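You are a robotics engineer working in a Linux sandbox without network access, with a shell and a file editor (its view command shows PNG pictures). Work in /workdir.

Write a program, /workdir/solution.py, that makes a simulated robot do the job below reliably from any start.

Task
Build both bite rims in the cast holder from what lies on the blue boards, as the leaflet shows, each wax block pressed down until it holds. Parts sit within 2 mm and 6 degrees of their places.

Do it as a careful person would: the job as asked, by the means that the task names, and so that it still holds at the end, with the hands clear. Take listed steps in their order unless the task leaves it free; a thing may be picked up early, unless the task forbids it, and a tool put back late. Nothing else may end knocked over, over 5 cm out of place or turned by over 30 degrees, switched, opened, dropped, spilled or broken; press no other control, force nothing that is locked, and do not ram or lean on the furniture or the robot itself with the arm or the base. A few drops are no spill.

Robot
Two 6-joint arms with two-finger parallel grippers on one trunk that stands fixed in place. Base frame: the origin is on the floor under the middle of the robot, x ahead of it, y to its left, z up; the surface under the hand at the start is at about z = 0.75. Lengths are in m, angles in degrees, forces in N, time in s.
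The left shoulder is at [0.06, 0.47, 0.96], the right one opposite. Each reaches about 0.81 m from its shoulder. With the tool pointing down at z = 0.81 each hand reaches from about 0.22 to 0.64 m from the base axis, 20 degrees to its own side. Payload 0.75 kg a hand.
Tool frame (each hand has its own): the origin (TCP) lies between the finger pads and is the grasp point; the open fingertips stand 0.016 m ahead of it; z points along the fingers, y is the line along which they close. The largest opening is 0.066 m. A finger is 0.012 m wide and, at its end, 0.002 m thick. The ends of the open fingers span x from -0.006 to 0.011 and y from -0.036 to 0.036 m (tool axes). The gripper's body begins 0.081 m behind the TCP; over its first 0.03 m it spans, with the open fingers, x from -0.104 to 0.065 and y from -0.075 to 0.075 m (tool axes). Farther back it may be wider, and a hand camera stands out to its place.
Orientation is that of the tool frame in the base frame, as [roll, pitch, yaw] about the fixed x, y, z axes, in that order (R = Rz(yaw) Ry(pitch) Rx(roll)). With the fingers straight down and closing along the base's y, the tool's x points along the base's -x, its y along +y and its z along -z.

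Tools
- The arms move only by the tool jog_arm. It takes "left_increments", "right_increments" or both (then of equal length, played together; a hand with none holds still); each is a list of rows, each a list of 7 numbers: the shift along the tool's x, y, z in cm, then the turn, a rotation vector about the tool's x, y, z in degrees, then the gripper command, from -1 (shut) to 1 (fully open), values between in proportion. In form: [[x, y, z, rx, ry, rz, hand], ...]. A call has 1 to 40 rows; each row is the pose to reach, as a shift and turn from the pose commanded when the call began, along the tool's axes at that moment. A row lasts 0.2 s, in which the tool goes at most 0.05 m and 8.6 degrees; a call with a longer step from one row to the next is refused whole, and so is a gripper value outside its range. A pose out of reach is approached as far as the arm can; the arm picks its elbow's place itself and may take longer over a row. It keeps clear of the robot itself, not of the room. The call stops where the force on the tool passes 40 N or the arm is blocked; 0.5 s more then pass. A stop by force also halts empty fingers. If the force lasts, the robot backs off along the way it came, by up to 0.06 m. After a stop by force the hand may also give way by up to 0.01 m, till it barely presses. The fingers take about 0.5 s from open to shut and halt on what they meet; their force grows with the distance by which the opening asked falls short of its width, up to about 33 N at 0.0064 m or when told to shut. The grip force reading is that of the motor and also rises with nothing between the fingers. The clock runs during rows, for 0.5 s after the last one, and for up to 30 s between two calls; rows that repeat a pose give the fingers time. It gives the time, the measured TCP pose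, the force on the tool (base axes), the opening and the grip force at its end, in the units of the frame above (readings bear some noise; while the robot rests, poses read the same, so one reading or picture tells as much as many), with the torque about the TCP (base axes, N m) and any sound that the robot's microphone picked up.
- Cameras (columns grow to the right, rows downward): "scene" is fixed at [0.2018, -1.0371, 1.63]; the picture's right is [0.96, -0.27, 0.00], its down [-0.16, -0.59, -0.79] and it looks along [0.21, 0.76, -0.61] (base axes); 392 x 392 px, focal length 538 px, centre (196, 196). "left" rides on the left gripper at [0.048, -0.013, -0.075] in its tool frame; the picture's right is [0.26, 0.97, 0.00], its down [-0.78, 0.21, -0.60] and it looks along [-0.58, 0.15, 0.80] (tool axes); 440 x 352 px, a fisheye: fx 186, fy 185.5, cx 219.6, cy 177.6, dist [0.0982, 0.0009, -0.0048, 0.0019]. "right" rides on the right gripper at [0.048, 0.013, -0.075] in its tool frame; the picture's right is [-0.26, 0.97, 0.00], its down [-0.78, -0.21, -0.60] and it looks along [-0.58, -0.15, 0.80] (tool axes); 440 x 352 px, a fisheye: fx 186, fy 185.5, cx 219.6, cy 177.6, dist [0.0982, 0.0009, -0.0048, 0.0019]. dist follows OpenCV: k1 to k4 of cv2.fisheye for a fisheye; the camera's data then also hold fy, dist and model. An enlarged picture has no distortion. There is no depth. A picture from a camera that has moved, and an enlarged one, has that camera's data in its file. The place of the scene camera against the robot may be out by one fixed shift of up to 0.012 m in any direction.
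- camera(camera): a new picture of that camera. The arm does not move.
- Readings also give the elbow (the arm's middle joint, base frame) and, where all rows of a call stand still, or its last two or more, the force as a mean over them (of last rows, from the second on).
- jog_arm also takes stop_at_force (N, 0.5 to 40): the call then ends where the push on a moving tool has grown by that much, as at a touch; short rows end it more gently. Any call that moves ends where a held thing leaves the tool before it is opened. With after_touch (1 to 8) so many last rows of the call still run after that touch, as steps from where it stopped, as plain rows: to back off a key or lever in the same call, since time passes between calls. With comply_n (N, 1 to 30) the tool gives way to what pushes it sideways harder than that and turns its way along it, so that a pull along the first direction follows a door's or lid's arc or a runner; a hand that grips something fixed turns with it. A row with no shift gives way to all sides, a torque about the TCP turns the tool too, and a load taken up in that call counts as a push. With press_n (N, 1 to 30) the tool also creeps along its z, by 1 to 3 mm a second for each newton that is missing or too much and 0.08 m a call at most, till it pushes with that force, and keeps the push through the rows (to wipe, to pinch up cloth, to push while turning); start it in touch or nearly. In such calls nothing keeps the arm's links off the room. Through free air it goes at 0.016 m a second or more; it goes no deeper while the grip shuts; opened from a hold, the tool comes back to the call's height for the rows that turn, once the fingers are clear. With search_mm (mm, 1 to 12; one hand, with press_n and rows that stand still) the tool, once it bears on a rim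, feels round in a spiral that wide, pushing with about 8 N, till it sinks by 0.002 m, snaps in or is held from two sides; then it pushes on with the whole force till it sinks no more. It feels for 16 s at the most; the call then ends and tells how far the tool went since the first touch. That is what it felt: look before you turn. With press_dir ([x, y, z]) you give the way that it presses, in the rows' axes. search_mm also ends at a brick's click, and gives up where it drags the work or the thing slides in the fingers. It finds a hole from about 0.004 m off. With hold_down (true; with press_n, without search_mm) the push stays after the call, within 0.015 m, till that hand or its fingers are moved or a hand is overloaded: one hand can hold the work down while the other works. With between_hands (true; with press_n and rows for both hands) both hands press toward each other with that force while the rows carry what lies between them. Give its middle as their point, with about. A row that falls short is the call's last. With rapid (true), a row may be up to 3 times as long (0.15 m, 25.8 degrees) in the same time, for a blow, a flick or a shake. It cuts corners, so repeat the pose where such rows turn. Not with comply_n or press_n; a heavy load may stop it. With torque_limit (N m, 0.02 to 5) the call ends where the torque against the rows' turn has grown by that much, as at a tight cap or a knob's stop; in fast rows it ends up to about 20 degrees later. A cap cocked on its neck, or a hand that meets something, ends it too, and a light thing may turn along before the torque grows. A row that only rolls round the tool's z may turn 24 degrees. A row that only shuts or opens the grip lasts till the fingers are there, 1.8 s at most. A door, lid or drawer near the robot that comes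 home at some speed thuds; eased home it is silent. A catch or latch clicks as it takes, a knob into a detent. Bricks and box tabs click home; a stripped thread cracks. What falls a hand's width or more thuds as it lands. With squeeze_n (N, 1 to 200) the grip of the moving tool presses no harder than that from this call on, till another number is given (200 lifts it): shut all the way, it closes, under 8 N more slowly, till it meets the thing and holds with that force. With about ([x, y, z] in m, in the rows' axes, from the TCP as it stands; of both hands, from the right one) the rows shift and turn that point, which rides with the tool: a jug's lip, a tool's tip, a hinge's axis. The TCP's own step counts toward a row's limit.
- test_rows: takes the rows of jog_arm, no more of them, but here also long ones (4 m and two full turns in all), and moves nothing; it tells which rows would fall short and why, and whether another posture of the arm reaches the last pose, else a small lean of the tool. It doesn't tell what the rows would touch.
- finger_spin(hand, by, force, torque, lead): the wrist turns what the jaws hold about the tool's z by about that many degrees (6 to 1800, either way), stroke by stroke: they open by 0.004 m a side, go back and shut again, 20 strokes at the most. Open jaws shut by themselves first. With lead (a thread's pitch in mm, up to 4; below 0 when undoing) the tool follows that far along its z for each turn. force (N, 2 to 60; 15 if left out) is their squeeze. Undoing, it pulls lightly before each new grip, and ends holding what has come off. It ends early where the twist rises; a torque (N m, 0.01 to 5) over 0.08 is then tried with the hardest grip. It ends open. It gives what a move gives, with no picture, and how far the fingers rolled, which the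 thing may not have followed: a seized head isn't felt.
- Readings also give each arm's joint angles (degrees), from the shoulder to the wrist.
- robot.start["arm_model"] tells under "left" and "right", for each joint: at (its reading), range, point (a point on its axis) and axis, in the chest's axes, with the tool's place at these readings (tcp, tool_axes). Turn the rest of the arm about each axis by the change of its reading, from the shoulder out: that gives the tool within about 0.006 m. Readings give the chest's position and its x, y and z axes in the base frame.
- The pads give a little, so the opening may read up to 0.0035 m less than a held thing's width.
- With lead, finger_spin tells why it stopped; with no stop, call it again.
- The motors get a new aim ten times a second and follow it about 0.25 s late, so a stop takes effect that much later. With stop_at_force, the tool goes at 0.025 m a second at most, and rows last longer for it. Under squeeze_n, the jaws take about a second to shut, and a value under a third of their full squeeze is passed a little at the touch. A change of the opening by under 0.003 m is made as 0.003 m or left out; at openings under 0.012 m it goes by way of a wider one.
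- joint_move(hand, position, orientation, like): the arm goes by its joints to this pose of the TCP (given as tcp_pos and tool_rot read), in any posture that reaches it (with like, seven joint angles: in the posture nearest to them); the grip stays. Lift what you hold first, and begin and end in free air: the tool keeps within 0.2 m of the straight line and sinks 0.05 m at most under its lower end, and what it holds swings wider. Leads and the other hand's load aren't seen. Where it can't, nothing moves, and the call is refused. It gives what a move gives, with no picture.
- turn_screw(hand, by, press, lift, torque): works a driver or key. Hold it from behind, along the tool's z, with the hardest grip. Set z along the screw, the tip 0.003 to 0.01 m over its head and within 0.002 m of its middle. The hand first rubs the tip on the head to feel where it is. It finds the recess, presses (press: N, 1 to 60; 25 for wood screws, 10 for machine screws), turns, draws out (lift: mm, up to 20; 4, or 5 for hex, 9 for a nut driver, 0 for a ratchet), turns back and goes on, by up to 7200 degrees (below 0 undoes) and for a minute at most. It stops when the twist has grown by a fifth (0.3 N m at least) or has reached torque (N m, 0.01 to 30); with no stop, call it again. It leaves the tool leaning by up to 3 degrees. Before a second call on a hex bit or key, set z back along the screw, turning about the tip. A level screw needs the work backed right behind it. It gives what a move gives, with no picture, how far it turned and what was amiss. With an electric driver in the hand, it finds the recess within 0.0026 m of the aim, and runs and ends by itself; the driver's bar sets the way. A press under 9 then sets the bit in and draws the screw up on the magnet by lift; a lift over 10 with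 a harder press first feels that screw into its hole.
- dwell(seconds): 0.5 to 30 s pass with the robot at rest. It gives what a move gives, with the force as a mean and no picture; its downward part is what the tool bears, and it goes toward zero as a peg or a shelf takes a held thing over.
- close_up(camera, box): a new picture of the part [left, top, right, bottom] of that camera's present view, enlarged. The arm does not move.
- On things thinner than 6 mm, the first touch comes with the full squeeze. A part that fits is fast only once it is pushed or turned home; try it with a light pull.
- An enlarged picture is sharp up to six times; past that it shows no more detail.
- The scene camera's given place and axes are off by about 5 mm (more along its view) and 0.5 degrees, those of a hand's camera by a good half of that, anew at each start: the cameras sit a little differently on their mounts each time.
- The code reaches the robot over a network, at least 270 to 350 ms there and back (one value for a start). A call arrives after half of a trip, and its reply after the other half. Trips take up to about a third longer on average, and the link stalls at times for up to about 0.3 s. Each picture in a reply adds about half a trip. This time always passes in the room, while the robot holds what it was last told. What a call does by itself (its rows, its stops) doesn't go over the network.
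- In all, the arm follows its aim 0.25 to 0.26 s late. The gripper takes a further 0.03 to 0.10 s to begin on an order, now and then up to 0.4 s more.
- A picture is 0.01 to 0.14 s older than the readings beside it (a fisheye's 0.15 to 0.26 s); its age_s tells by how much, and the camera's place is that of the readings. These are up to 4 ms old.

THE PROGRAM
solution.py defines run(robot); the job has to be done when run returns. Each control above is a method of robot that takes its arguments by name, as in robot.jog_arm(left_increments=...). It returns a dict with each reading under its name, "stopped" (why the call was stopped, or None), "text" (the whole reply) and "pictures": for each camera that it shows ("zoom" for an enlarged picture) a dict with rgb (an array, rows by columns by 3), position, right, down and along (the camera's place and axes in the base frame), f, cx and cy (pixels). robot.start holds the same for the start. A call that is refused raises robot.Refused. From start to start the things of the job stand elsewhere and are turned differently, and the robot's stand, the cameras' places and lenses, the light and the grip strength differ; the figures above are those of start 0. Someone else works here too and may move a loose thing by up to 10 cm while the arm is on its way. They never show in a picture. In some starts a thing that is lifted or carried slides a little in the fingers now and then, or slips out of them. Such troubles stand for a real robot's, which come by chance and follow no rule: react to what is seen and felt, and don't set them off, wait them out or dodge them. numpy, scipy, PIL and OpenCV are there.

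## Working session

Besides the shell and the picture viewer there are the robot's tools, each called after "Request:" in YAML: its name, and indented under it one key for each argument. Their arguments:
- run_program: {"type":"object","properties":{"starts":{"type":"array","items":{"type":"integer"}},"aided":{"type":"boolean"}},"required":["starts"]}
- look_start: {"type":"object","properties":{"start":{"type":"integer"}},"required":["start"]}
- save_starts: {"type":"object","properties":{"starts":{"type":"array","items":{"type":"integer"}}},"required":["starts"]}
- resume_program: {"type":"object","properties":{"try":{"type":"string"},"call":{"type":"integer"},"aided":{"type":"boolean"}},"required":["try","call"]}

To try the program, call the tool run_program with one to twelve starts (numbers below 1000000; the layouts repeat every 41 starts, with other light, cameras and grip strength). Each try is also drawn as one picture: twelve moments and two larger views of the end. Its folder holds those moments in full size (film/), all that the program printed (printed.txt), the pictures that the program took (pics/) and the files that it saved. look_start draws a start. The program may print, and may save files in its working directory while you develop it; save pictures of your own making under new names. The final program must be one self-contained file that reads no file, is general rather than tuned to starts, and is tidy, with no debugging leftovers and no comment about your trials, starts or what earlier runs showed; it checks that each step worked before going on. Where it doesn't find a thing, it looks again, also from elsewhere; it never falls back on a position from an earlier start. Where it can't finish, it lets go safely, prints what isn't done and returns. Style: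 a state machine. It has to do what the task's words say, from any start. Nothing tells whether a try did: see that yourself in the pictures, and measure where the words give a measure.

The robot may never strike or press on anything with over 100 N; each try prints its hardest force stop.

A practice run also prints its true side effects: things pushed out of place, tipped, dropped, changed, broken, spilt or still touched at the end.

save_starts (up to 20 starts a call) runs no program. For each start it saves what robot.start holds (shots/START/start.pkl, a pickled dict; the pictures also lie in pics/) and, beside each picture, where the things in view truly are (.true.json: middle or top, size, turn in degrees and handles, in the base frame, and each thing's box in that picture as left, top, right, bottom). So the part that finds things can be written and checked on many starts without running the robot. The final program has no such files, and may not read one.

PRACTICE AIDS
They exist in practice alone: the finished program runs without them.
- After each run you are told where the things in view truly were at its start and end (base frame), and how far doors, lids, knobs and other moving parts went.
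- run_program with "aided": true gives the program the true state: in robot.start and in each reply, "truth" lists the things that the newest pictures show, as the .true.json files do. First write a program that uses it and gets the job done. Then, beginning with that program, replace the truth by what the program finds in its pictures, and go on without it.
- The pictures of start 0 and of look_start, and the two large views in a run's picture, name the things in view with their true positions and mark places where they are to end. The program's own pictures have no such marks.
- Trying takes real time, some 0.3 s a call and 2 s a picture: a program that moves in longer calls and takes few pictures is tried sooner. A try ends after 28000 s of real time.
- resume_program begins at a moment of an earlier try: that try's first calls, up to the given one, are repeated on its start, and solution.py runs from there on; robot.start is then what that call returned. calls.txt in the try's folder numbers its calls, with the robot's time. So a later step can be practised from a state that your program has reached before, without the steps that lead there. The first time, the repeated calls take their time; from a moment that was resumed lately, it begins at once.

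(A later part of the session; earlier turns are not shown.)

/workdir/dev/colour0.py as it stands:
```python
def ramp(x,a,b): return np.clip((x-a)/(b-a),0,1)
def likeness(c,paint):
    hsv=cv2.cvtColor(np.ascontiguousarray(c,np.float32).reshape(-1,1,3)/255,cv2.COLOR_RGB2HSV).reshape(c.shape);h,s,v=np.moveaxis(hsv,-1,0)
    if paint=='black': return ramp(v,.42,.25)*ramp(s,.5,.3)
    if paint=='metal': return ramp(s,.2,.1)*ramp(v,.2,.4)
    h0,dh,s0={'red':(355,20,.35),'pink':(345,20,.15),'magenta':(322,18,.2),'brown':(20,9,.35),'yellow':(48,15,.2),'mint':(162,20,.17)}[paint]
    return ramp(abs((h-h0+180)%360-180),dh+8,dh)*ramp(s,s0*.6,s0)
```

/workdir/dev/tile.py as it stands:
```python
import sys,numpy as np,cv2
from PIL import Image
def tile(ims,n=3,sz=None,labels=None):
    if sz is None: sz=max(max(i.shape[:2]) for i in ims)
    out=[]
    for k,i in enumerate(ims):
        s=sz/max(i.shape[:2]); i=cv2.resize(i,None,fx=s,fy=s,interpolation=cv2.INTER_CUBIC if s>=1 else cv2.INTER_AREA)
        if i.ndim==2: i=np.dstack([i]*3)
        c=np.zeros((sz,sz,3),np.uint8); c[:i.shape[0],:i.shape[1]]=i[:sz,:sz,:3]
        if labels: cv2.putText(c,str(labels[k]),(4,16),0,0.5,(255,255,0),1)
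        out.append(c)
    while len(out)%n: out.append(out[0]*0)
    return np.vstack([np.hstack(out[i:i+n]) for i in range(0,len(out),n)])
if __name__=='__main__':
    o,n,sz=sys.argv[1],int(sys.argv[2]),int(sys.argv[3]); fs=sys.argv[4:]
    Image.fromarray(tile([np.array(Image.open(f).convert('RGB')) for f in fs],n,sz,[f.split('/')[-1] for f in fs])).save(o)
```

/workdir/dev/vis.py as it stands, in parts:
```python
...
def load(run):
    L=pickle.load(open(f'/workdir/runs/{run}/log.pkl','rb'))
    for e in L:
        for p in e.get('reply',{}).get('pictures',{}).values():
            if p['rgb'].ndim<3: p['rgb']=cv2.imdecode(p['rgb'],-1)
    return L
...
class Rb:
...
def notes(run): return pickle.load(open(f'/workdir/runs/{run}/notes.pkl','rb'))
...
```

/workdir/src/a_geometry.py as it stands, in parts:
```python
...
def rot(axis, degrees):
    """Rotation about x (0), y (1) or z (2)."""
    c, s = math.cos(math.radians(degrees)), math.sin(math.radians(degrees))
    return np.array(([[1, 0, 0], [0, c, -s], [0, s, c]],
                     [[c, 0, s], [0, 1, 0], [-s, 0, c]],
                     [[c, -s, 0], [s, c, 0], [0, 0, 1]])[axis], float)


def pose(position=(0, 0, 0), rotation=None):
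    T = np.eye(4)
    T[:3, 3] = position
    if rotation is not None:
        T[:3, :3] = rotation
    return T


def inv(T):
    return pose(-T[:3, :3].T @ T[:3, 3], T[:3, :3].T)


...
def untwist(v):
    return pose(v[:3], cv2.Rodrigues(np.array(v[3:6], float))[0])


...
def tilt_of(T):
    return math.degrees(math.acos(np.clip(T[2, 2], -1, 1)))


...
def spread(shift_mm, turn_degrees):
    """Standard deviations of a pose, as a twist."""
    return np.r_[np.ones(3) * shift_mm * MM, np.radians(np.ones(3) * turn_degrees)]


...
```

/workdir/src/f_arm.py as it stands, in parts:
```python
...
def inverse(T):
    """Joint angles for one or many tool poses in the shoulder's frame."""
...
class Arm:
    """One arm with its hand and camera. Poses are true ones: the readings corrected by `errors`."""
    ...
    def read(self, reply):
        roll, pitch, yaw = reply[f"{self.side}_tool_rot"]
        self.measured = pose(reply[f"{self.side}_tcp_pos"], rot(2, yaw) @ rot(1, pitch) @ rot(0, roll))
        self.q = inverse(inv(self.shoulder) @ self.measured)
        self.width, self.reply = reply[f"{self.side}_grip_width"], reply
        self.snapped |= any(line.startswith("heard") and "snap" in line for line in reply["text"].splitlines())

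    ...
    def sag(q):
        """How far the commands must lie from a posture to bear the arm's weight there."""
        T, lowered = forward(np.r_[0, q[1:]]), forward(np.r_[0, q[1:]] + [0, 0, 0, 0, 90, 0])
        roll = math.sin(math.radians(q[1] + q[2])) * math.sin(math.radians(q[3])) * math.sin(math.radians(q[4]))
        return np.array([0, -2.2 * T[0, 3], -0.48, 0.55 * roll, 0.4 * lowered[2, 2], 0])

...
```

View /workdir/runs/018_start6/film.png

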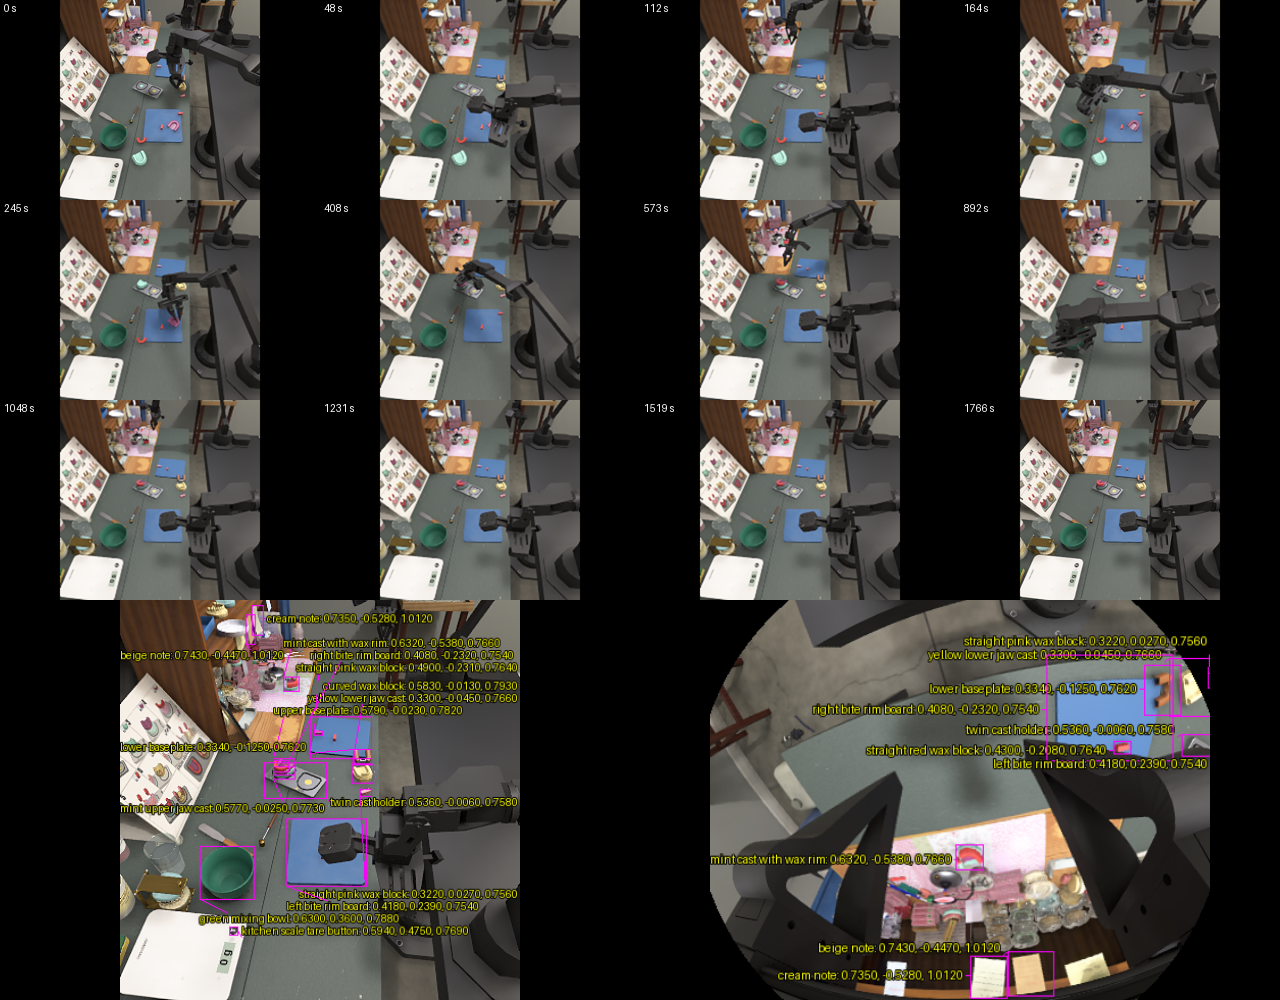

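```bash
cd /workdir/dev; export OMP_NUM_THREADS=1; cat look.py; cat > t.py <<'E'
from vis import *
L=load('018_start6');N=notes('018_start6')
for x in N:
    if 190<x['n']<260 and x['at_holder']:
        T=x['T'];print(x['n'],[np.round(np.r_[t[:3,3]*1e3,tilt_of(t)],1) for t in T[:4]])
E
python t.py; python look.py 500 3 018_start6:199,207,237,252,256,289
```

```text
from vis import *
ims=[];lab=[];sz=int(sys.argv[1]);cols=int(sys.argv[2])
for spec in sys.argv[3:]:
    run,ns=spec.split(':');run=run if '_' in run else '015_start'+run
    L=load(run);N=notes(run)
    for n in map(int,ns.split(',')):
        a,pics,P,note=scene(L,N,n);p=P[note['part']+1];pic=pics[-1];eye=inv(pic.T)
        bodies=[Body(p.shape,eye@p.T),a.fingers()]+[Body(q.shape,eye@q.T,fixed=True) for q in P if q is not p and q.T is not None and np.linalg.norm(q.middle()-p.middle())<.1]
        ims.append(draw(pic,bodies,1.5,crop=True));lab.append(f"{run[4:]} {n}")
show(ims,cols,sz,lab)
191 [array([535.2,  -7.6, 750. ,   0.2]), array([576.9, -25.8, 761.8,   0.2]), array([576. , -29.5, 777.2,   0.2]), array([576. , -25.3, 790.8,   4. ])]
196 [array([535.4,  -7.6, 750. ,   0.2]), array([577.2, -25.8, 761.8,   0.2]), array([576.3, -27.1, 777.2,   0.2]), array([575.8, -27. , 789.5,   0.3])]
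199 [array([535.5,  -7.7, 749.9,   0.2]), array([577.3, -25.9, 761.7,   0.2]), array([576.6, -27.7, 777.1,   0.2]), array([576.6, -26.2, 788.8,   0.6])]
207 [array([534.9,  -7.8, 749.7,   0.1]), array([576.7, -25.8, 761.7,   0.1]), array([575.1, -26.6, 777.1,   0.1]), array([578.7, -29.7, 792.9,   0.1])]
237 [array([534.9,  -7.8, 750. ,   0. ]), array([576.7, -25.8, 762. ,   0. ]), array([575. , -26.6, 777.4,   0. ]), array([578.7, -29.7, 787. ,   0. ])]
252 [array([535.5,  -7.8, 750. ,   0. ]), array([577.2, -26.1, 762. ,   0. ]), array([575.5, -26.9, 777.4,   0. ]), array([579.2, -30. , 787. ,   0. ])]
254 [array([535.5,  -7.8, 750. ,   0. ]), array([577.2, -26.1, 762. ,   0. ]), array([575.5, -26.9, 777.4,   0. ]), array([579.2, -30. , 787. ,   0. ])]
256 [array([535.5,  -7.4, 749.7,   0.2]), array([576.1, -25.9, 761.6,   0.2]), array([577.8, -25.3, 776. ,   0.4]), array([581.4, -28.4, 785.7,   0.4])]
```

View /workdir/view/a.png

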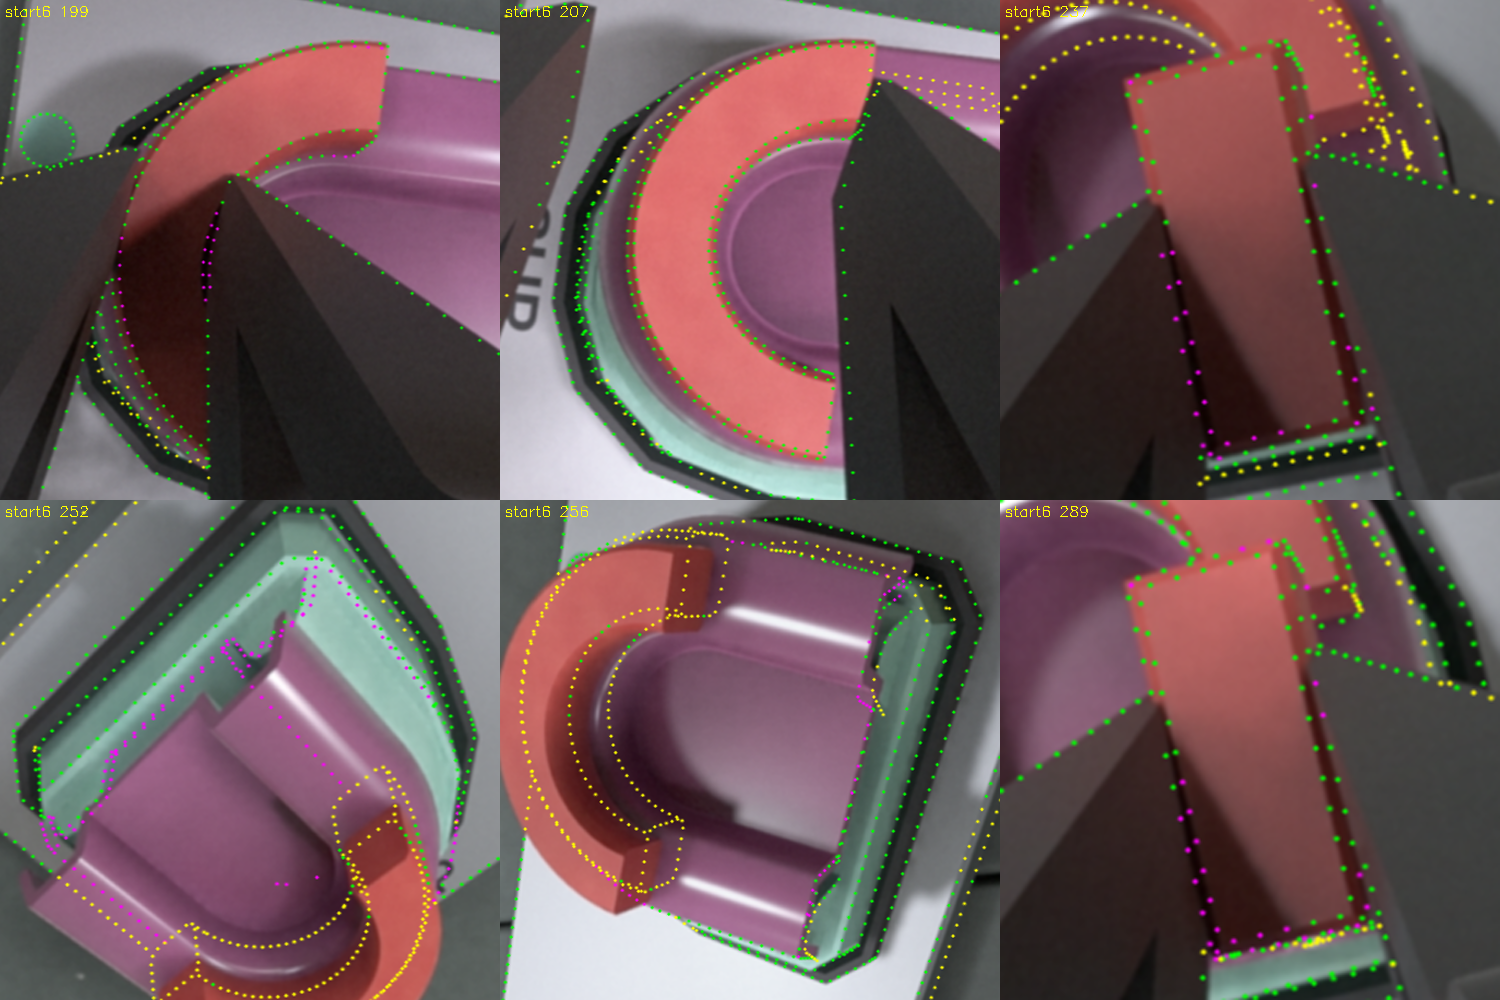

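```bash
cd /workdir/dev; export OMP_NUM_THREADS=1; cat > t.py <<'E'
from vis import *
L=load('018_start6')
for n in list(range(196,209))+[237,252,256,278,286,289,304,311]:
    e=L[n];r=e.get('reply',{})
    t={x['name']:x for x in r.get('truth') or []}
    s=' '.join('%s %s y%.1f t%.1f'%(k[:6],np.round(np.array(t[k]['centre'])*1e3,1),t[k]['yaw'],t[k]['tilt']) for k in('upper baseplate','curved wax block','mint upper jaw cast') if k in t)
    print(n,e['call'],r.get('clock'),np.round(np.array(r.get('left_tcp_pos',[0,0,0]))*1e3,1),r.get('left_tool_rot'),r.get('left_contact_force'),r.get('left_grip_width'),s)
E
python t.py
```

```text
196 close_up None [0. 0. 0.] None None None upper  [577. -24. 782.] y157.0 t0.0 curved [581. -14. 795.] y156.0 t3.0 mint u [576. -26. 773.] y156.0 t0.0
197 jog_arm 423.2 [574.4  -8.7 812.3] [-173.7, -34.7, -33.6] [9.6, -11.0, -3.5] 0.0094 upper  [577. -24. 783.] y158.0 t2.0 curved [581. -13. 795.] y156.0 t2.0 mint u [576. -26. 773.] y156.0 t0.0
198 jog_arm 424.8 [575.2  -8.3 812.2] [-173.9, -35.0, -32.9] [20.2, -21.1, -2.2] 0.0094 upper  [577. -24. 783.] y158.0 t2.0 curved [581. -13. 795.] y157.0 t3.0 mint u [576. -26. 773.] y156.0 t0.0
199 close_up None [0. 0. 0.] None None None upper  [577. -23. 783.] y158.0 t2.0 curved [581. -13. 795.] y157.0 t3.0 mint u [576. -26. 773.] y156.0 t0.0
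200 jog_arm 426.9 [573.7  -7.  811.9] [-173.7, -34.7, -33.0] [-10.7, 10.7, 10.0] 0.0094 upper  [576. -22. 783.] y158.0 t2.0 curved [580. -11. 795.] y157.0 t2.0 mint u [576. -25. 774.] y156.0 t0.0
201 jog_arm 428.3 [573.8  -7.1 811.7] [-173.7, -34.7, -33.2] [5.5, -6.4, 13.9] 0.0094 upper  [576. -22. 783.] y158.0 t2.0 curved [580. -11. 794.] y157.0 t2.0 mint u [576. -25. 774.] y157.0 t0.0
202 jog_arm 429.7 [573.6  -6.9 811. ] [-173.7, -34.6, -33.1] [1.5, -0.7, 16.9] 0.0094 upper  [576. -22. 782.] y158.0 t1.0 curved [580. -11. 794.] y157.0 t2.0 mint u [576. -24. 774.] y157.0 t0.0
203 jog_arm 431.3 [573.8  -6.7 810.5] [-174.0, -34.8, -32.8] [17.8, -19.0, 20.3] 0.0094 upper  [576. -22. 783.] y159.0 t1.0 curved [580. -11. 793.] y157.0 t3.0 mint u [576. -24. 774.] y157.0 t1.0
204 jog_arm 432.9 [577.1 -11.2 823.4] [-174.0, -35.8, -32.9] [6.0, -5.4, 1.5] 0.0094 upper  [580. -27. 796.] y158.0 t3.0 curved [584. -16. 806.] y157.0 t3.0 mint u [576. -25. 773.] y157.0 t0.0
205 jog_arm 434.4 [578.1 -11.5 828. ] [-173.9, -36.0, -32.8] [-10.1, 12.5, -1.0] 0.0195 upper  [580. -27. 790.] y159.0 t0.0 curved [584. -17. 801.] y157.0 t0.0 mint u [576. -25. 773.] y157.0 t0.0
206 jog_arm 436.9 [577.5 -11.  877.3] [-174.0, -36.4, -32.6] [-8.6, 9.3, -1.9] 0.0195 upper  [580. -27. 790.] y159.0 t0.0 curved [584. -17. 801.] y157.0 t0.0 mint u [576. -25. 773.] y157.0 t0.0
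207 close_up None [0. 0. 0.] None None None upper  [580. -27. 790.] y159.0 t0.0 curved [584. -17. 801.] y157.0 t0.0 mint u [576. -25. 773.] y157.0 t0.0
208 jog_arm 447.6 [339.8 161.4 826.2] [170.1, -6.0, -166.8] [2.1, -1.2, -2.9] 0.0246 upper  [580. -27. 790.] y159.0 t0.0 curved [584. -17. 801.] y157.0 t0.0 mint u [576. -25. 773.] y157.0 t0.0
237 close_up None [0. 0. 0.] None None None upper  [580. -27. 790.] y159.0 t0.0 curved [584. -17. 801.] y157.0 t0.0 mint u [576. -25. 773.] y157.0 t0.0
252 close_up None [0. 0. 0.] None None None upper  [580. -27. 790.] y159.0 t0.0 curved [584. -17. 801.] y157.0 t0.0 mint u [576. -25. 773.] y157.0 t0.0
256 close_up None [0. 0. 0.] None None None upper  [580. -27. 790.] y159.0 t0.0 curved [584. -17. 801.] y157.0 t0.0 mint u [576. -25. 773.] y157.0 t0.0
278 close_up None [0. 0. 0.] None None None upper  [580. -27. 790.] y159.0 t0.0 curved [584. -17. 801.] y157.0 t0.0 mint u [576. -25. 773.] y157.0 t0.0
286 close_up None [0. 0. 0.] None None None upper  [577. -23. 782.] y155.0 t0.0 curved [582. -13. 793.] y154.0 t0.0 mint u [576. -25. 773.] y157.0 t0.0
289 close_up None [0. 0. 0.] None None None upper  [577. -23. 782.] y155.0 t0.0 curved [582. -14. 793.] y154.0 t0.0 mint u [576. -25. 773.] y157.0 t0.0
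304 close_up None [0. 0. 0.] None None None upper  [577. -23. 782.] y155.0 t0.0 curved [582. -14. 793.] y154.0 t0.0 mint u [576. -25. 773.] y157.0 t0.0
311 close_up None [0. 0. 0.] None None None upper  [577. -23. 782.] y155.0 t0.0 curved [582. -14. 793.] y154.0 t0.0 mint u [576. -25. 773.] y157.0 t0.0
```

```bash
cd /workdir/dev; export OMP_NUM_THREADS=1; cat > cmds.py <<'E'
from vis import *
def commands(L,side):
    """per call: commanded joints per row, and measured q after"""
    a=Arm(Rb(L),side);aim=None;out={}
    for n,e in enumerate(L):
        r=e.get('reply')
        if not r or side+'_tcp_pos' not in r: continue
        if e['call']=='joint_move' and e['kw']['hand']==side:
            ro=e['kw']['orientation'];aim=pose(e['kw']['position'],rot(2,ro[2])@rot(1,ro[1])@rot(0,ro[0]))
        a.read(r)
        if e['call']=='jog_arm' and side+'_increments' in e['kw']:
            P=[aim@untwist(np.array(x[:6])*spread(10,1)) for x in e['kw'][side+'_increments']]
            out[n]=(inverse(inv(a.shoulder)@np.array(P)),a.q.copy(),r)
            aim=a.measured if r['stopped'] else P[-1]
    return out
if __name__=='__main__':
    L=load(sys.argv[1]);side=sys.argv[2];C=commands(L,side)
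    for n in range(int(sys.argv[3]),int(sys.argv[4])+1):
        if n in C:
            c,q,r=C[n];print(n,'q',q,'cmd-q-sag last',c[-1]-q-Arm.sag(q),'prev',c[-2]-q-Arm.sag(q),'z %.1f'%(r[side+'_tcp_pos'][2]*1e3))
E
python cmds.py 018_start6 left 184 206
```

```text
184 q [-48.67  61.08  37.6   27.78  47.73 139.93] cmd-q-sag last [ 0.01  0.56  0.36 -0.16 -0.03  0.09] prev [ 0.14  0.56  0.36  0.05 -0.24  0.14] z 858.1
186 q [-45.83  66.78  30.63  14.05  50.35 159.28] cmd-q-sag last [ 0.02  0.53  0.26  0.06 -0.14  0.15] prev [ 0.15  1.46 -0.02 -0.16  0.07  0.21] z 820.5
187 q [-45.83  67.27  30.3   14.32  50.69 159.18] cmd-q-sag last [ 0.    0.43 -0.28 -0.27  0.25  0.39] prev [ 0.    1.36 -0.57 -0.27  0.45  0.44] z 816.4
188 q [-45.82  67.03  31.3   14.6   49.66 159.01] cmd-q-sag last [-0.02 -0.06  0.35 -0.28 -0.04  0.19] prev [-0.02 -0.97  0.61 -0.28 -0.25  0.19] z 814.3
189 q [-45.19  66.88  31.57  11.82  49.61 161.1 ] cmd-q-sag last [-0.04  0.15 -0.26 -0.16  0.05  0.08] prev [ 0.1   0.15 -0.26 -0.38  0.05  0.2 ] z 812.7
190 q [-45.19  66.77  31.83  11.64  49.51 160.94] cmd-q-sag last [ 0.    0.1  -0.26 -0.11  0.1   0.16] prev [ 0.    0.1  -0.26 -0.36  0.1   0.16] z 812.2
192 q [-46.81  67.31  31.22  17.37  50.01 157.83] cmd-q-sag last [ 0.16  0.79 -1.67 -0.4   0.98  0.38] prev [ 0.05  1.78 -2.01 -0.18  1.23  0.3 ] z 812.8
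193 q [-46.79  67.24  31.58  18.02  49.62 157.08] cmd-q-sag last [-0.01  0.07 -0.36 -0.11  0.39 -0.13] prev [-0.01  0.07 -0.36  0.11  0.39 -0.21] z 812.3
194 q [-46.79  67.19  31.67  17.97  49.58 157.03] cmd-q-sag last [-0.01  0.06 -0.09  0.05  0.04 -0.27] prev [-0.01  0.06 -0.09  0.05  0.04 -0.38] z 812.4
195 q [-46.79  67.03  31.96  18.06  49.36 156.92] cmd-q-sag last [ 0.01  0.15 -0.29 -0.09  0.22 -0.18] prev [ 0.01  0.15 -0.29 -0.09  0.22 -0.33] z 812.7
197 q [-46.79  67.25  31.5   17.96  49.91 157.08] cmd-q-sag last [ 0.05  0.36 -0.91 -0.05  0.58  0.06] prev [ 0.17  1.35 -1.25 -0.33  0.83  0.2 ] z 812.3
198 q [-46.78  67.19  31.72  18.37  49.61 156.18] cmd-q-sag last [-0.    0.05 -0.23 -0.09  0.31  0.21] prev [-0.    0.05 -0.23  0.1   0.31  0.02] z 812.2
200 q [-46.83  66.65  32.78  18.55  49.46 156.01] cmd-q-sag last [ 0.04  2.42 -0.12 -0.54  0.72  0.26] prev [ 0.04  2.42 -0.12 -0.54  0.72  0.26] z 811.9
201 q [-46.79  66.65  32.81  18.41  49.35 156.29] cmd-q-sag last [ 0.01  3.03  0.26 -0.53  1.1   0.01] prev [ 0.01  3.03  0.26 -0.53  1.1   0.01] z 811.7
202 q [-46.81  66.73  32.74  18.43  49.47 156.19] cmd-q-sag last [ 0.02  3.57  0.74 -0.68  1.25  0.15] prev [ 0.02  3.57  0.74 -0.68  1.25  0.15] z 811.0
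203 q [-46.75  66.49  33.38  18.44  48.86 155.87] cmd-q-sag last [-0.04  4.58  0.61 -0.86  2.2   0.51] prev [-0.04  4.58  0.61 -0.86  2.2   0.51] z 810.5
204 q [-46.86  67.06  30.14  18.26  50.49 156.51] cmd-q-sag last [ 0.08  0.14  1.58  0.1  -0.88 -0.33] prev [ 0.08  0.14  1.58  0.1  -0.88 -0.33] z 823.4
205 q [-46.87  67.09  29.28  18.34  51.18 156.55] cmd-q-sag last [ 0.01 -0.03  0.86 -0.08 -0.68 -0.04] prev [ 0.01 -0.03  0.86 -0.08 -0.68 -0.04] z 828.0
206 q [-46.91  64.1   25.96  17.17  56.85 158.56] cmd-q-sag last [ 0.05  1.46 -2.23 -0.18  1.14  0.35] prev [ 0.05  0.53 -2.57 -0.46  1.39  0.48] z 877.3
```

```bash
cd /workdir/dev; export OMP_NUM_THREADS=1; cat > t.py <<'E'
from cmds import *
L=load('018_start6');C=commands(L,'left')
print(L[203]['reply']['text'][:900])
for n in(192,193,197,198,200,203,204,205):
    print(n,L[n]['reply']['left_joint angles'],C[n][1],L[n]['reply']['clock']-[e for e in L[:n] if 'clock' in e.get('reply',{})][-1]['reply']['clock']);print(C[n][0][:,[1,2,4]].T)
E
python t.py
```

```text
clock: 431.3
left_tcp_pos: [0.5738, -0.0067, 0.8105]
left_tool_rot: [-174.0, -34.8, -32.8]
left_contact_force: [17.8, -19.0, 20.3]
left_mean force: [15.71, -16.34, 19.76]
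left_moment: [-0.1, 0.02, 0.13]
left_grip_width: 0.0094
left_gripper_force: 32.4
left_joint angles: [46.8, 66.4, 0.0, 33.6, -18.6, 48.7, -155.7]
left_elbow: [0.2651, 0.2519, 1.0261]
right_tcp_pos: [0.2984, -0.4709, 1.0002]
right_tool_rot: [-178.5, -1.0, -179.5]
right_contact_force: [-0.4, 0.6, -0.4]
right_mean force: [0.16, -0.28, 0.44]
right_moment: [-0.03, 0.02, 0.0]
right_grip_width: 0.0659
right_gripper_force: 0.0
right_joint angles: [1.1, -21.0, 0.0, 122.9, -1.6, 79.2, 0.9]
right_elbow: [0.0079, -0.471, 1.2611]
left joints allow a turn about the tool's z of: [20.0, -330.0]
chest position: [-0.0003, -0.0, 0.96]
chest axes: [[1.0, 0.0, 0.0003], [0.0, 1.0, 0.0001], [-0.0003, -0.0001, 1.0]]
heard: snap
192 [46.8, 67.2, 0.0, 31.3, -17.4, 50.0, -157.8] [-46.81  67.31  31.22  17.37  50.01 157.83] 2.099999999999966
[[67.55 67.55 67.55 66.56]
 [28.73 28.73 28.73 29.07]
 [51.04 51.04 51.04 50.79]]
193 [46.8, 67.0, 0.0, 32.1, -18.1, 49.3, -157.0] [-46.79  67.24  31.58  18.02  49.62 157.08] 1.5
[[65.77 65.77 65.77 65.77]
 [30.74 30.74 30.74 30.74]
 [49.82 49.82 49.82 49.82]]
197 [46.8, 67.1, 0.0, 31.8, -18.0, 49.7, -157.0] [-46.79  67.25  31.5   17.96  49.91 157.08] 2.099999999999966
[[67.05 67.05 67.05 66.07]
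 [29.77 29.77 29.77 30.11]
 [50.55 50.55 50.55 50.29]]
198 [46.8, 67.0, 0.0, 32.2, -18.5, 49.3, -156.1] [-46.78  67.19  31.72  18.37  49.61 156.18] 1.6000000000000227
[[65.7  65.7  65.7  65.7 ]
 [31.02 31.02 31.02 31.02]
 [49.72 49.72 49.72 49.72]]
200 [46.8, 66.4, 0.0, 33.2, -18.6, 49.2, -156.0] [-46.83  66.65  32.78  18.55  49.46 156.01] 2.099999999999966
[[67.22 67.53 67.53 67.53]
 [31.97 32.18 32.18 32.18]
 [49.86 49.99 49.99 49.99]]
203 [46.8, 66.4, 0.0, 33.6, -18.6, 48.7, -155.7] [-46.75  66.49  33.38  18.44  48.86 155.87] 1.6000000000000227
[[69.38 69.53 69.53 69.53]
 [33.41 33.51 33.51 33.51]
 [50.79 50.86 50.86 50.86]]
204 [46.8, 67.0, 0.0, 30.3, -18.3, 50.4, -156.5] [-46.86  67.06  30.14  18.26  50.49 156.51] 1.599999999999966
[[68.32 67.12 65.65 65.65]
 [32.86 32.22 31.24 31.24]
 [50.45 50.05 49.41 49.41]]
205 [46.9, 67.0, 0.0, 29.5, -18.4, 51.0, -156.5] [-46.87  67.09  29.28  18.34  51.18 156.55] 1.5
[[65.51 65.51 65.51 65.51]
 [29.66 29.66 29.66 29.66]
 [50.29 50.29 50.29 50.29]]
```

```bash
cd /workdir; awk '/hold yellow cast/{p=1} /hold lower baseplate/{p=0} p' runs/018_start14/trace.txt | cut -c1-200
```

```text
 305  649   hold yellow cast right w 58 lean -9 q [ 46.4  50.5  64.0   1.7  72.4  14.5] cost 0.0+9.7
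 308  661     obs *77 77 s [82]  err[-1.7  1.4  1.4] yaw  0.1 tilt 0.0/0.0
 310  665     obs *79 79 s [84]  err[-1.9  1.5  1.2] yaw  0.1 tilt 0.1/0.0
 312  669     settle 1 calls [-0.9  0.3 -0.9  0.0  0.7 -0.0]
 313  670     grip 0.0 -> 57.2
 315  673     obs 71 70 *71 71 s [77]  err[-1.9  1.5  0.7] yaw  0.3 tilt 0.9/1.0 held [-0.2 -0.0 -1.0  0.3 -0.1 -0.3]
 315  673   stage [ 400.0   10.0  766.0] 180 0
 317  680     obs *72 72 s [78]  err[-1.0  1.7  0.9] yaw  0.3 tilt 0.2/0.0 held [-0.2 -0.1 -1.0 -0.2 -0.1 -0.4]
 320  686     grip 67.0 -> 66.0
 322  688     obs *78 78 s [83]  err[-0.8  2.0  0.8] yaw -0.2 tilt 0.0/0.0
 322  688 done set_down yellow cast [ 400.2   11.0  766.8]
 322  688   hold yellow cast left w 58 lean -16 q [ -49.1   48.6   70.9  -16.7   47.7 -132.8] cost 0.2+2.1
 325  703     obs *72 71 s [76]  err[-1.2  1.5 -0.3] yaw  0.0 tilt 0.6/0.0
 327  706     obs *71 72 s [77]  err[-1.1  1.4 -0.3] yaw  0.0 tilt 0.7/0.0
 329  710     settle 1 calls [-0.3  0.4 -1.3  0.5  0.9 -0.4]
 330  712     grip 0.0 -> 57.2
 332  714     obs 66 *67 67 67 s [73]  err[-2.3  1.0 -0.4] yaw  0.6 tilt 1.8/0.0 held [ 0.7 -0.1 -1.4  2.7  1.1  0.4]
 332  714   stage [ 400.0   10.0  766.0] 180 0
 334  719     obs *68 69 s [74]  err[-2.3  1.0 -0.4] yaw -0.1 tilt 0.4/2.0 held [ 0.7 -0.1 -1.5  2.9  1.1  0.4]
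 337  724     grip 67.0 -> 66.0
 339  726     obs *73 74 s [78]  err[-1.2  0.4  0.2] yaw  0.2 tilt 0.6/0.0
 339  726 done set_down yellow cast [ 400.8    8.4  766.2]
 339  726   hold yellow cast left w 58 lean -23 q [ -47.4   46.6   77.1  -26.9   39.7 -123.4] cost 0.6+2.1
 341  731     obs *78 65 s [79]  err[-1.1  0.5  0.1] yaw  0.3 tilt 0.0/0.0
 343  734     obs *78 78 s [79]  err[-1.3  0.5 -0.2] yaw  0.3 tilt 0.0/0.0
 344  736     settle 1 calls [-0.4 -0.3 -1.0 -0.8  0.3 -0.2]
 346  740     grip 0.0 -> 57.2
 348  742     obs *68 68 68 62 s [73]  err[-1.4  1.4 -0.4] yaw -0.0 tilt 1.5/0.0 held [-1.4 -0.1  0.1  1.4  0.3  0.4]
 350  747     obs *63 58 s [67, 49]  err[-2.9  1.9  0.2] yaw  0.2 tilt 0.3/2.0 miss [ 1.6 -1.2 41.1 -0.0  0.3  0.0] H err[-2.1  1.3 -0.9] 
 356  758     settle 5 calls [-0.6  0.2  0.2  0.1  0.6 -0.0]
 357  758     obs *67 63 s [73, 70]  err[-3.8  2.4  0.8] yaw  0.4 tilt 1.4/2.0 miss [ 0.7 -0.1  7.1  0.4  1.3  0.1] H err[-2.2  1.3 -0.4] 
 361  765     settle 3 calls [-0.4  0.5  0.0 -0.2  0.2  0.0]
 362  765     obs *60 59 s [67, 69]  err[-2.6  1.7  0.8] yaw  0.4 tilt 0.3/4.0 miss [ 0.9 -0.4  7.0  0.1  0.3  0.1] H err[-2.0  1.2 -0.2] 
 370  779     settle 7 calls [-0.5  0.2 -0.2 -0.2  0.4  0.0]
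 371  779     obs *58 57 s [66, 68]  err[-2.4  2.1  0.5] yaw  0.3 tilt 0.6/5.0 miss [ 0.8  0.1  6.8  0.4 -0.4  0.0] H err[-1.8  1.0 -0.3] 
 374  784     press 1 [-8.69, 5.91, 9.23]
 374  784   XX lower the yellow cast does not go down
 376  788 done recover yellow cast [ 498.3   80.9  831.8]
 378  791     obs *61 58 s [68, 54]  err[-2.2  1.5 -0.1] yaw  0.0 tilt 0.7/4.0 miss [ 2.2 -0.9 37.6  0.4 -0.5 -0.1] H err[-1.7  0.9 -0.7] 
 382  799     settle 3 calls [-0.2  0.2 -1.3 -1.6  0.5  0.1]
 383  799     obs *62 61 s [68, 68]  err[-2.7  1.7  0.0] yaw  0.1 tilt 1.6/4.0 miss [ 0.2  0.1  5.4  1.5 -0.1 -0.3] H err[-1.5  1.0 -0.4] 
 386  804     press 1 [1.16, -0.05, 10.11]
 386  804   XX lower the yellow cast does not go down
 388  807 done recover yellow cast [ 499.9   80.3  836.6]
 388  807   stage [ 410.0  130.0  766.0] 0 0
 391  819     obs *68 68 s [72]  err[-2.2  0.9 -0.9] yaw  0.1 tilt 1.5/3.0 held [-1.4 -0.0 -0.1  1.9  0.3  0.3]
 393  823     settle 1 calls [-0.3  0.1 -0.1  1.1 -1.5 -0.2]
 395  826     grip 67.0 -> 66.0
 397  829     obs *78 66 s [79]  err[-2.7 -0.1 -0.4] yaw  0.4 tilt 0.0/0.0
 397  829 done set_down yellow cast [ 408.3  128.9  765.6]
 397  829   hold yellow cast left w 58 lean -8 q [-45.6  43.8  79.4   3.4  61.3  40.0] cost 0.0+3.3
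 399  833     obs *79 79 s [81]  err[-2.5  0.2 -0.2] yaw  0.4 tilt 0.0/0.0
 401  837     obs *76 76 s [79]  err[-2.5  0.3 -0.3] yaw  0.5 tilt 0.0/0.0
 403  841     settle 1 calls [ 0.2 -0.8 -0.4  0.8  0.6  0.1]
 404  842     grip 0.0 -> 57.2
 406  845     obs 72 72 *72 72 s [77]  err[-3.0 -0.1 -0.2] yaw -0.2 tilt 0.5/0.0 held [ 1.1 -0.0 -0.2 -0.1 -0.7  0.2]
 408  853     obs *68 62 s [74, 73]  err[-2.3  1.4 -0.3] yaw  0.2 tilt 0.2/1.0 miss [ 2.5  1.0 38.1 -0.3 -0.1  0.1] H err[-1.9  1.4 -0.5] 
 415  865     settle 6 calls [ 0.5 -0.2  1.5  0.3  0.3 -0.1]
 416  865     obs *66 66 s [73, 71]  err[-2.1  2.1 -0.2] yaw  0.2 tilt 0.7/1.0 miss [-0.4  0.1  8.6 -0.3 -0.6  0.0] H err[-1.7  1.3 -0.8] 
 419  870     press 1 [1.03, -1.09, 9.76]
 419  870   XX lower the yellow cast does not go down
 421  874 done recover yellow cast [ 499.6   79.4  835.6]
 423  877     obs *69 64 s [74, 73]  err[-2.5  1.3 -0.1] yaw -0.2 tilt 0.2/1.0 miss [ 1.6  0.6 39.4  0.1 -0.1 -0.4] H err[-2.0  1.2 -0.5] 
 429  888     settle 5 calls [ 0.2  0.1  1.6 -0.7  0.7 -0.2]
 430  888     obs *66 66 s [73, 69]  err[-1.6  2.2 -1.2] yaw  0.0 tilt 1.5/2.0 miss [ 0.1  0.2  8.5  1.0 -0.7 -0.2] H err[-1.6  1.4 -0.8] 
 433  893     press 1 [-0.79, 0.6, 6.35]
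 434  895     grip 67.0 -> 66.0
 436  897     obs *71 71 s [76, 72]  err[-2.1  1.8  0.3] yaw  0.3 tilt 0.2/0.0 miss [-0.5 -0.0  0.6 -0.4 -0.1  0.1] H err[-1.7  1.1 -0.3] 
 436  897 done release yellow cast [ 499.9   79.9  777.7]
```

```bash
cd /workdir; grep -B14 -A16 "XX" runs/018_start19/trace.txt | cut -c1-200; echo; grep -B7 -A10 "XX" runs/018_start7/trace.txt | cut -c1-200
```

```text
 327  773     obs *54 54 s [64, 62, 64]  err[ 1.6  2.4 -0.2] yaw  0.5 tilt 0.1/0.0 miss [-0.3 -0.2  8.3  0.2  0.0  0.5] H err[ 2.0  2.6  0.4] 
 330  779     press 1 [-11.79, -8.28, 7.0]
 331  780     grip 64.0 -> 63.7
 333  783     obs *63 65 s [72, 68, 75]  err[ 1.9  2.5  0.9] yaw  0.3 tilt 0.1/0.0 miss [ 0.1  1.3  0.3  0.2 -0.0 -0.1] H err[ 1.9  2.6  0.4] 
 333  783 done release lower baseplate [609.0 -55.5 782.6]
 333  783   hold first pink block right w 10 lean -32 q [ 38.1  64.3  45.1 -36.9  71.9 -85.0] cost 3.8+10.1
 335  793     obs *74 71 40 40 s [76]  err[ 2.7  3.1  0.7] yaw  0.2 tilt 0.0/0.0
 337  797     obs *71 72 s [73]  err[ 2.6  3.4  0.3] yaw  0.2 tilt 0.1/0.0
 339  802     settle 1 calls [-0.2 -0.8  0.5  0.1  0.1 -0.0]
 340  803     grip 0.0 -> 8.8
 342  806     obs *54 53 52 54 s [58]  err[ 2.8  2.9  0.3] yaw  0.2 tilt 0.2/0.0 held [-0.2 -0.1  0.6 -0.4  0.0  0.0]
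 345  824     obs *53 54 s [58, 73, 82]  err[ 1.3  2.4 -0.1] yaw  0.5 tilt 0.1/0.0 miss [ 0.0 -0.1 41.3 -0.0  0.1  0.3] H err[ 1.9  2.5  0.4] 
 347  827     obs *52 52 s [60, 74, 81]  err[ 1.7  2.2 -0.6] yaw  0.3 tilt 0.5/1.0 miss [ 0.2 -0.0  3.7  0.1 -0.2  0.2] H err[ 2.0  2.4  0.5] 
 354  840     press 6 [8.24, 6.15, 31.58]
 354  840   XX press the first pink block does not take hold
 356  844 done recover first pink block [596.7 -38.1 839.3]
 356  844   stage [ 470.0 -180.0  764.0] -120 0
 359  863     obs *52 52 s [57]  err[ 3.1  2.6  0.3] yaw -0.0 tilt 0.3/1.0 held [ 0.7 -0.3 -0.5 -0.3  0.2 -0.1]
 362  869     grip 19.0 -> 18.8
 364  871     obs *62 64 53 45 s [65]  err[ 3.0  2.3  0.4] yaw  0.6 tilt 0.1/0.0
 364  871 done set_down first pink block [ 471.0 -180.7  764.4]
 364  871   hold first pink block right w 10 lean -40 q [ 51.9  42.7  92.4 -56.4  52.5 -62.9] cost 2.4+5.8
 366  877     obs *55 57 36 33 s [59]  err[ 3.0  2.3  0.2] yaw  0.5 tilt 0.1/0.0
 368  882     obs *63 65 s [66]  err[ 3.0  2.2  0.3] yaw  0.5 tilt 0.1/0.0
 371  888     settle 2 calls [ 0.8 -0.3  0.5 -0.5 -0.4  0.0]
 372  890     grip 0.0 -> 8.8
 374  892     obs 49 *55 40 34 s [59]  err[ 2.6  1.8  0.3] yaw -0.2 tilt 0.1/0.0 held [-0.9 -0.2 -0.3  0.2 -0.6 -0.0]
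 377  911     obs *55 53 s [62, 75, 82]  err[ 1.7  2.6 -0.5] yaw  0.5 tilt 0.3/0.0 miss [ 0.4  1.4 39.7  0.1 -0.1  0.5] H err[ 1.7  2.3  0.8] 
 379  916     settle 1 calls [ 0.0 -0.2  1.0 -0.9 -0.5 -0.5]
 380  916     obs *51 52 s [59, 74, 78]  err[ 1.6  2.5 -0.2] yaw  0.7 tilt 1.3/1.0 miss [ 0.0 -0.2  4.1 -0.2 -1.1 -0.4] H err[ 1.8  2.4  0.7] 
 383  921    !! heard: snap

 147  289     grip 24.5 -> 25.3
 149  291     obs *72 73 s [77, 52, 71]  err[-0.1  1.7  0.3] yaw -0.1 tilt 0.1/0.0 miss [ 0.4 -0.5  0.2 -0.2 -0.1  0.8] H err[ 0.2  1.4 -0.3] 
 149  291 done release upper baseplate [ 383.9  159.7  782.1]
 149  291   hold curved block left w 10 lean -22 q [ -8.1  10.5 151.6 -40.2  36.5   1.0] cost 3.8+5.5
 151  300     obs 39 *61 s [68] A err[ 0.8  3.3 -1.7] yaw  0.3 tilt 18.1/21.0
 153  307     obs 43 *61 s [68] A err[ 0.8  3.2 -1.6] yaw  0.3 tilt 18.1/21.0
 154  310    !! stopped in row 9 (left hand): the force on the tool passed its limit at 42 N (the readings are from after the stop); the commanded pose is now the measured one
 154  310   XX grasp the left arm was stopped: stopped in row 9 (left hand): the force on the tool passed its limit at 42 N (the readings are from after the stop); the commanded pose is now the measur
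 156  314 done recover curved block [ 213.8  377.2  760.4]
 156  314   hold curved block left w 10 lean -15 q [-19.8   9.1 150.7 -26.7  32.6  -7.1] cost 4.5+11.0
 158  320     obs 32 *64 s [71] A err[ 0.8  2.7 -0.2] yaw -0.1 tilt 20.7/21.0
 158  320   hold curved block left w 10 lean -21 q [-35.1  15.3 142.2   9.7  46.3 -12.5] cost 5.6+12.0
 160  329     obs 51 *69 s [75] A err[ 0.9  3.0 -0.5] yaw -0.2 tilt 18.2/21.0
 162  336     obs 38 *69 s [75] A err[ 1.0  3.1 -0.6] yaw -0.2 tilt 20.1/21.0
 164  341     settle 1 calls [-0.7  0.4  1.3  0.2  0.7 -0.5]
 165  342     grip 0.0 -> 11.0
 167  345     obs 63 64 *65 63 s [70] A err[ 1.1  3.4 -1.4] yaw  0.0 tilt 20.0/20.0 held [-3.4  1.4 -0.6  2.8 -0.4 -3.7]
 167  345   stage [ 320.0  310.0  764.0] 90 0
```

```bash
cd /workdir/dev; export OMP_NUM_THREADS=1; cat > tr.py <<'E'
from vis import *
L=load(sys.argv[1]);side=sys.argv[2];names=sys.argv[5:]
for n in range(int(sys.argv[3]),int(sys.argv[4])+1):
    e=L[n];r=e.get('reply',{})
    s=' | '.join('%s %s y%.0f t%.0f'%(t['name'][:9],np.round(np.array(t['centre'])*1e3).astype(int),t['yaw'],t['tilt']) for k in names for t in r.get('truth') or [] if k in t['name'] and 'rim' not in t['name'])
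    if side+'_tcp_pos' in r: print(n,e['call'][:3],np.round(np.array(r[side+'_tcp_pos'])*1e3,1),r[side+'_tool_rot'],r[side+'_contact_force'],r[side+'_grip_width'],s)
    else: print(n,e['call'],s)
E
python tr.py 018_start14 left 414 419 yellow holder; python tr.py 018_start14 left 428 434 yellow; echo; python tr.py 018_start19 left 346 355 pink "lower base"; python tr.py 018_start19 left 380 385 pink "lower base"; echo; python tr.py 018_start7 left 152 155 curved; python cmds.py 018_start7 left 152 155;  python look.py 500 3 018_start7:153 018_start19:347,380 018_start14:357,371,416
```

```text
414 jog [499.7  76.8 795.9] [179.7, -11.8, -112.0] [-15.7, 12.3, -1.1] 0.0572 yellow lo [501  79 787] y155 t1 | twin cast [542  60 758] y155 t0
415 jog [500.9  75.9 795.3] [179.9, -11.9, -111.9] [-17.9, 12.8, -0.5] 0.0572 yellow lo [502  78 786] y155 t1 | twin cast [542  60 758] y155 t0
416 close_up yellow lo [502  78 786] y155 t1 | twin cast [542  60 758] y155 t0
417 jog [502.1  74.8 790.3] [-179.0, -12.2, -112.0] [-12.5, 9.2, 2.8] 0.0572 yellow lo [503  77 781] y155 t0 | twin cast [542  60 758] y155 t0
418 jog [501.8  74.8 789.6] [-179.1, -12.2, -112.1] [3.5, -3.0, 11.1] 0.0572 yellow lo [502  77 781] y155 t0 | twin cast [542  60 758] y155 t0
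419 jog [501.5  74.8 790. ] [-179.4, -12.1, -112.1] [-13.7, 11.4, 0.1] 0.0572 yellow lo [502  77 781] y155 t1 | twin cast [542  60 758] y155 t0
428 jog [499.   76.5 791.4] [-179.7, -13.3, -111.9] [-0.9, 0.7, -2.3] 0.0572 yellow lo [500  79 782] y155 t2
429 jog [500.7  76.2 795.5] [-180.0, -13.0, -112.0] [-15.8, 11.3, -1.9] 0.0572 yellow lo [501  78 786] y155 t2
430 close_up yellow lo [501  78 787] y155 t2
431 jog [502.1  75.  790.4] [-179.2, -12.1, -111.8] [17.4, -13.1, 2.7] 0.0572 yellow lo [503  77 781] y155 t0
432 jog [500.9  76.1 787.2] [-179.4, -12.0, -111.8] [-2.1, 1.1, 7.2] 0.0572 yellow lo [502  78 778] y155 t0
433 jog [501.   76.2 788.2] [-179.4, -12.0, -111.8] [1.4, -1.0, -0.9] 0.0572 yellow lo [502  78 779] y155 t1
434 jog [501.5  75.6 787.8] [-179.2, -12.0, -111.7] [-1.0, 1.4, -2.0] 0.066 yellow lo [502  78 778] y155 t0

346 jog [ 296.   468.  1003.3] [178.9, -1.6, 175.0] [0.7, -0.8, -0.8] 0.0188 straight  [597 -40 798] y-40 t1 | straight  [ 479 -280  764] y155 t0 | lower bas [607 -58 782] y-40 t0
347 close_up straight  [597 -40 798] y-40 t1 | straight  [ 479 -280  764] y155 t0 | lower bas [607 -58 782] y-40 t0
348 jog [ 296.   468.  1003.3] [178.9, -1.6, 175.0] [-0.1, -0.2, -0.2] 0.0188 straight  [595 -42 793] y-40 t0 | straight  [ 479 -280  764] y155 t0 | lower bas [607 -58 782] y-40 t0
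349 jog [ 296.   468.  1003.3] [178.9, -1.6, 175.0] [-0.9, 0.2, 0.0] 0.0188 straight  [595 -42 793] y-40 t0 | straight  [ 479 -280  764] y155 t0 | lower bas [607 -58 782] y-40 t0
350 jog [ 296.   468.  1003.3] [178.9, -1.6, 175.0] [0.1, -0.6, 0.2] 0.0188 straight  [595 -42 793] y-40 t0 | straight  [ 479 -280  764] y155 t0 | lower bas [607 -58 782] y-40 t0
351 jog [ 296.   468.  1003.3] [178.9, -1.6, 175.0] [0.2, 0.0, 0.8] 0.0188 straight  [594 -42 793] y-40 t0 | straight  [ 479 -280  764] y155 t0 | lower bas [607 -58 782] y-40 t0
352 jog [ 296.   468.  1003.3] [178.9, -1.6, 175.0] [0.1, 0.7, -0.3] 0.0188 straight  [594 -42 793] y-40 t0 | straight  [ 479 -280  764] y155 t0 | lower bas [607 -58 782] y-40 t0
353 jog [ 296.   468.  1003.3] [178.9, -1.6, 175.0] [-0.8, -0.1, 0.4] 0.0188 straight  [594 -43 793] y-40 t0 | straight  [ 479 -280  764] y155 t0 | lower bas [606 -59 782] y-40 t0
354 jog [ 296.   468.  1003.3] [178.9, -1.6, 175.0] [0.0, 0.5, 0.2] 0.0188 straight  [595 -41 796] y-39 t1 | straight  [ 479 -280  764] y155 t0 | lower bas [605 -60 782] y-40 t0
355 jog [ 296.   468.  1003.3] [178.9, -1.6, 175.0] [0.6, -1.2, 0.2] 0.0188 straight  [596 -40 847] y-39 t1 | straight  [ 479 -280  764] y155 t0 | lower bas [605 -60 782] y-40 t0
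380 close_up straight  [596 -41 798] y-41 t1 | straight  [ 479 -280  764] y155 t0 | lower bas [605 -60 782] y-40 t0
381 jog [ 296.   468.  1003.3] [178.9, -1.6, 175.0] [-1.1, 1.0, 0.6] 0.0188 straight  [594 -42 794] y-41 t1 | straight  [ 479 -280  764] y155 t0 | lower bas [605 -60 782] y-37 t1
382 jog [ 296.   468.  1003.3] [178.9, -1.6, 175.0] [-1.6, 0.5, 0.6] 0.0188 straight  [594 -42 794] y-41 t1 | straight  [ 479 -280  764] y155 t0 | lower bas [605 -60 782] y-36 t1
383 jog [ 296.   468.  1003.3] [178.9, -1.6, 175.0] [0.2, 0.1, -0.4] 0.0188 straight  [594 -42 793] y-41 t1 | straight  [ 479 -280  764] y155 t0 | lower bas [605 -60 782] y-36 t1
384 jog [ 296.   468.  1003.3] [178.9, -1.6, 175.0] [0.4, 0.2, -0.6] 0.0188 straight  [594 -42 794] y-41 t1 | straight  [ 479 -280  764] y155 t0 | lower bas [605 -60 783] y-36 t1
385 jog [ 296.   468.  1003.3] [178.9, -1.6, 175.0] [-0.2, -0.2, -0.4] 0.0188 straight  [594 -42 793] y-41 t0 | straight  [ 479 -280  764] y155 t0 | lower bas [605 -60 782] y-36 t0

152 jog [216.1 369.7 791.8] [-165.4, -25.5, -154.3] [-1.4, -0.6, -2.9] 0.0253 curved wa [213 374 762] y80 t21
153 close_up curved wa [213 374 762] y80 t21
154 jog [215.8 369.8 779.1] [-165.8, -26.3, -152.6] [0.8, 1.0, 4.4] 0.025 curved wa [213 374 761] y81 t21
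155 jog [218.3 371.2 840.9] [-165.5, -25.4, -153.3] [-3.2, -0.2, 4.3] 0.0253 curved wa [211 375 761] y85 t24
152 q [ -5.12   8.88 150.64 -39.6   42.41   0.61] cmd-q-sag last [ 0.21 -0.3   0.11  0.2   0.27  0.2 ] prev [ 0.33  0.52 -0.13 -0.01  0.09  0.37] z 791.8
154 q [ -4.67  12.59 150.63 -42.56  40.13   3.14] cmd-q-sag last [-0.4   0.82  0.06 -0.57 -1.06  2.37] prev [-0.4   1.64  0.06 -0.77 -1.24  2.54] z 779.1
155 q [ -4.56  -3.49 149.11 -32.29  53.51 -10.67] cmd-q-sag last [-0.09  0.72  0.21 -0.05 -0.32 -0.74] prev [-0.09 -0.14 -0.03  0.08 -0.08 -0.8 ] z 840.9
```

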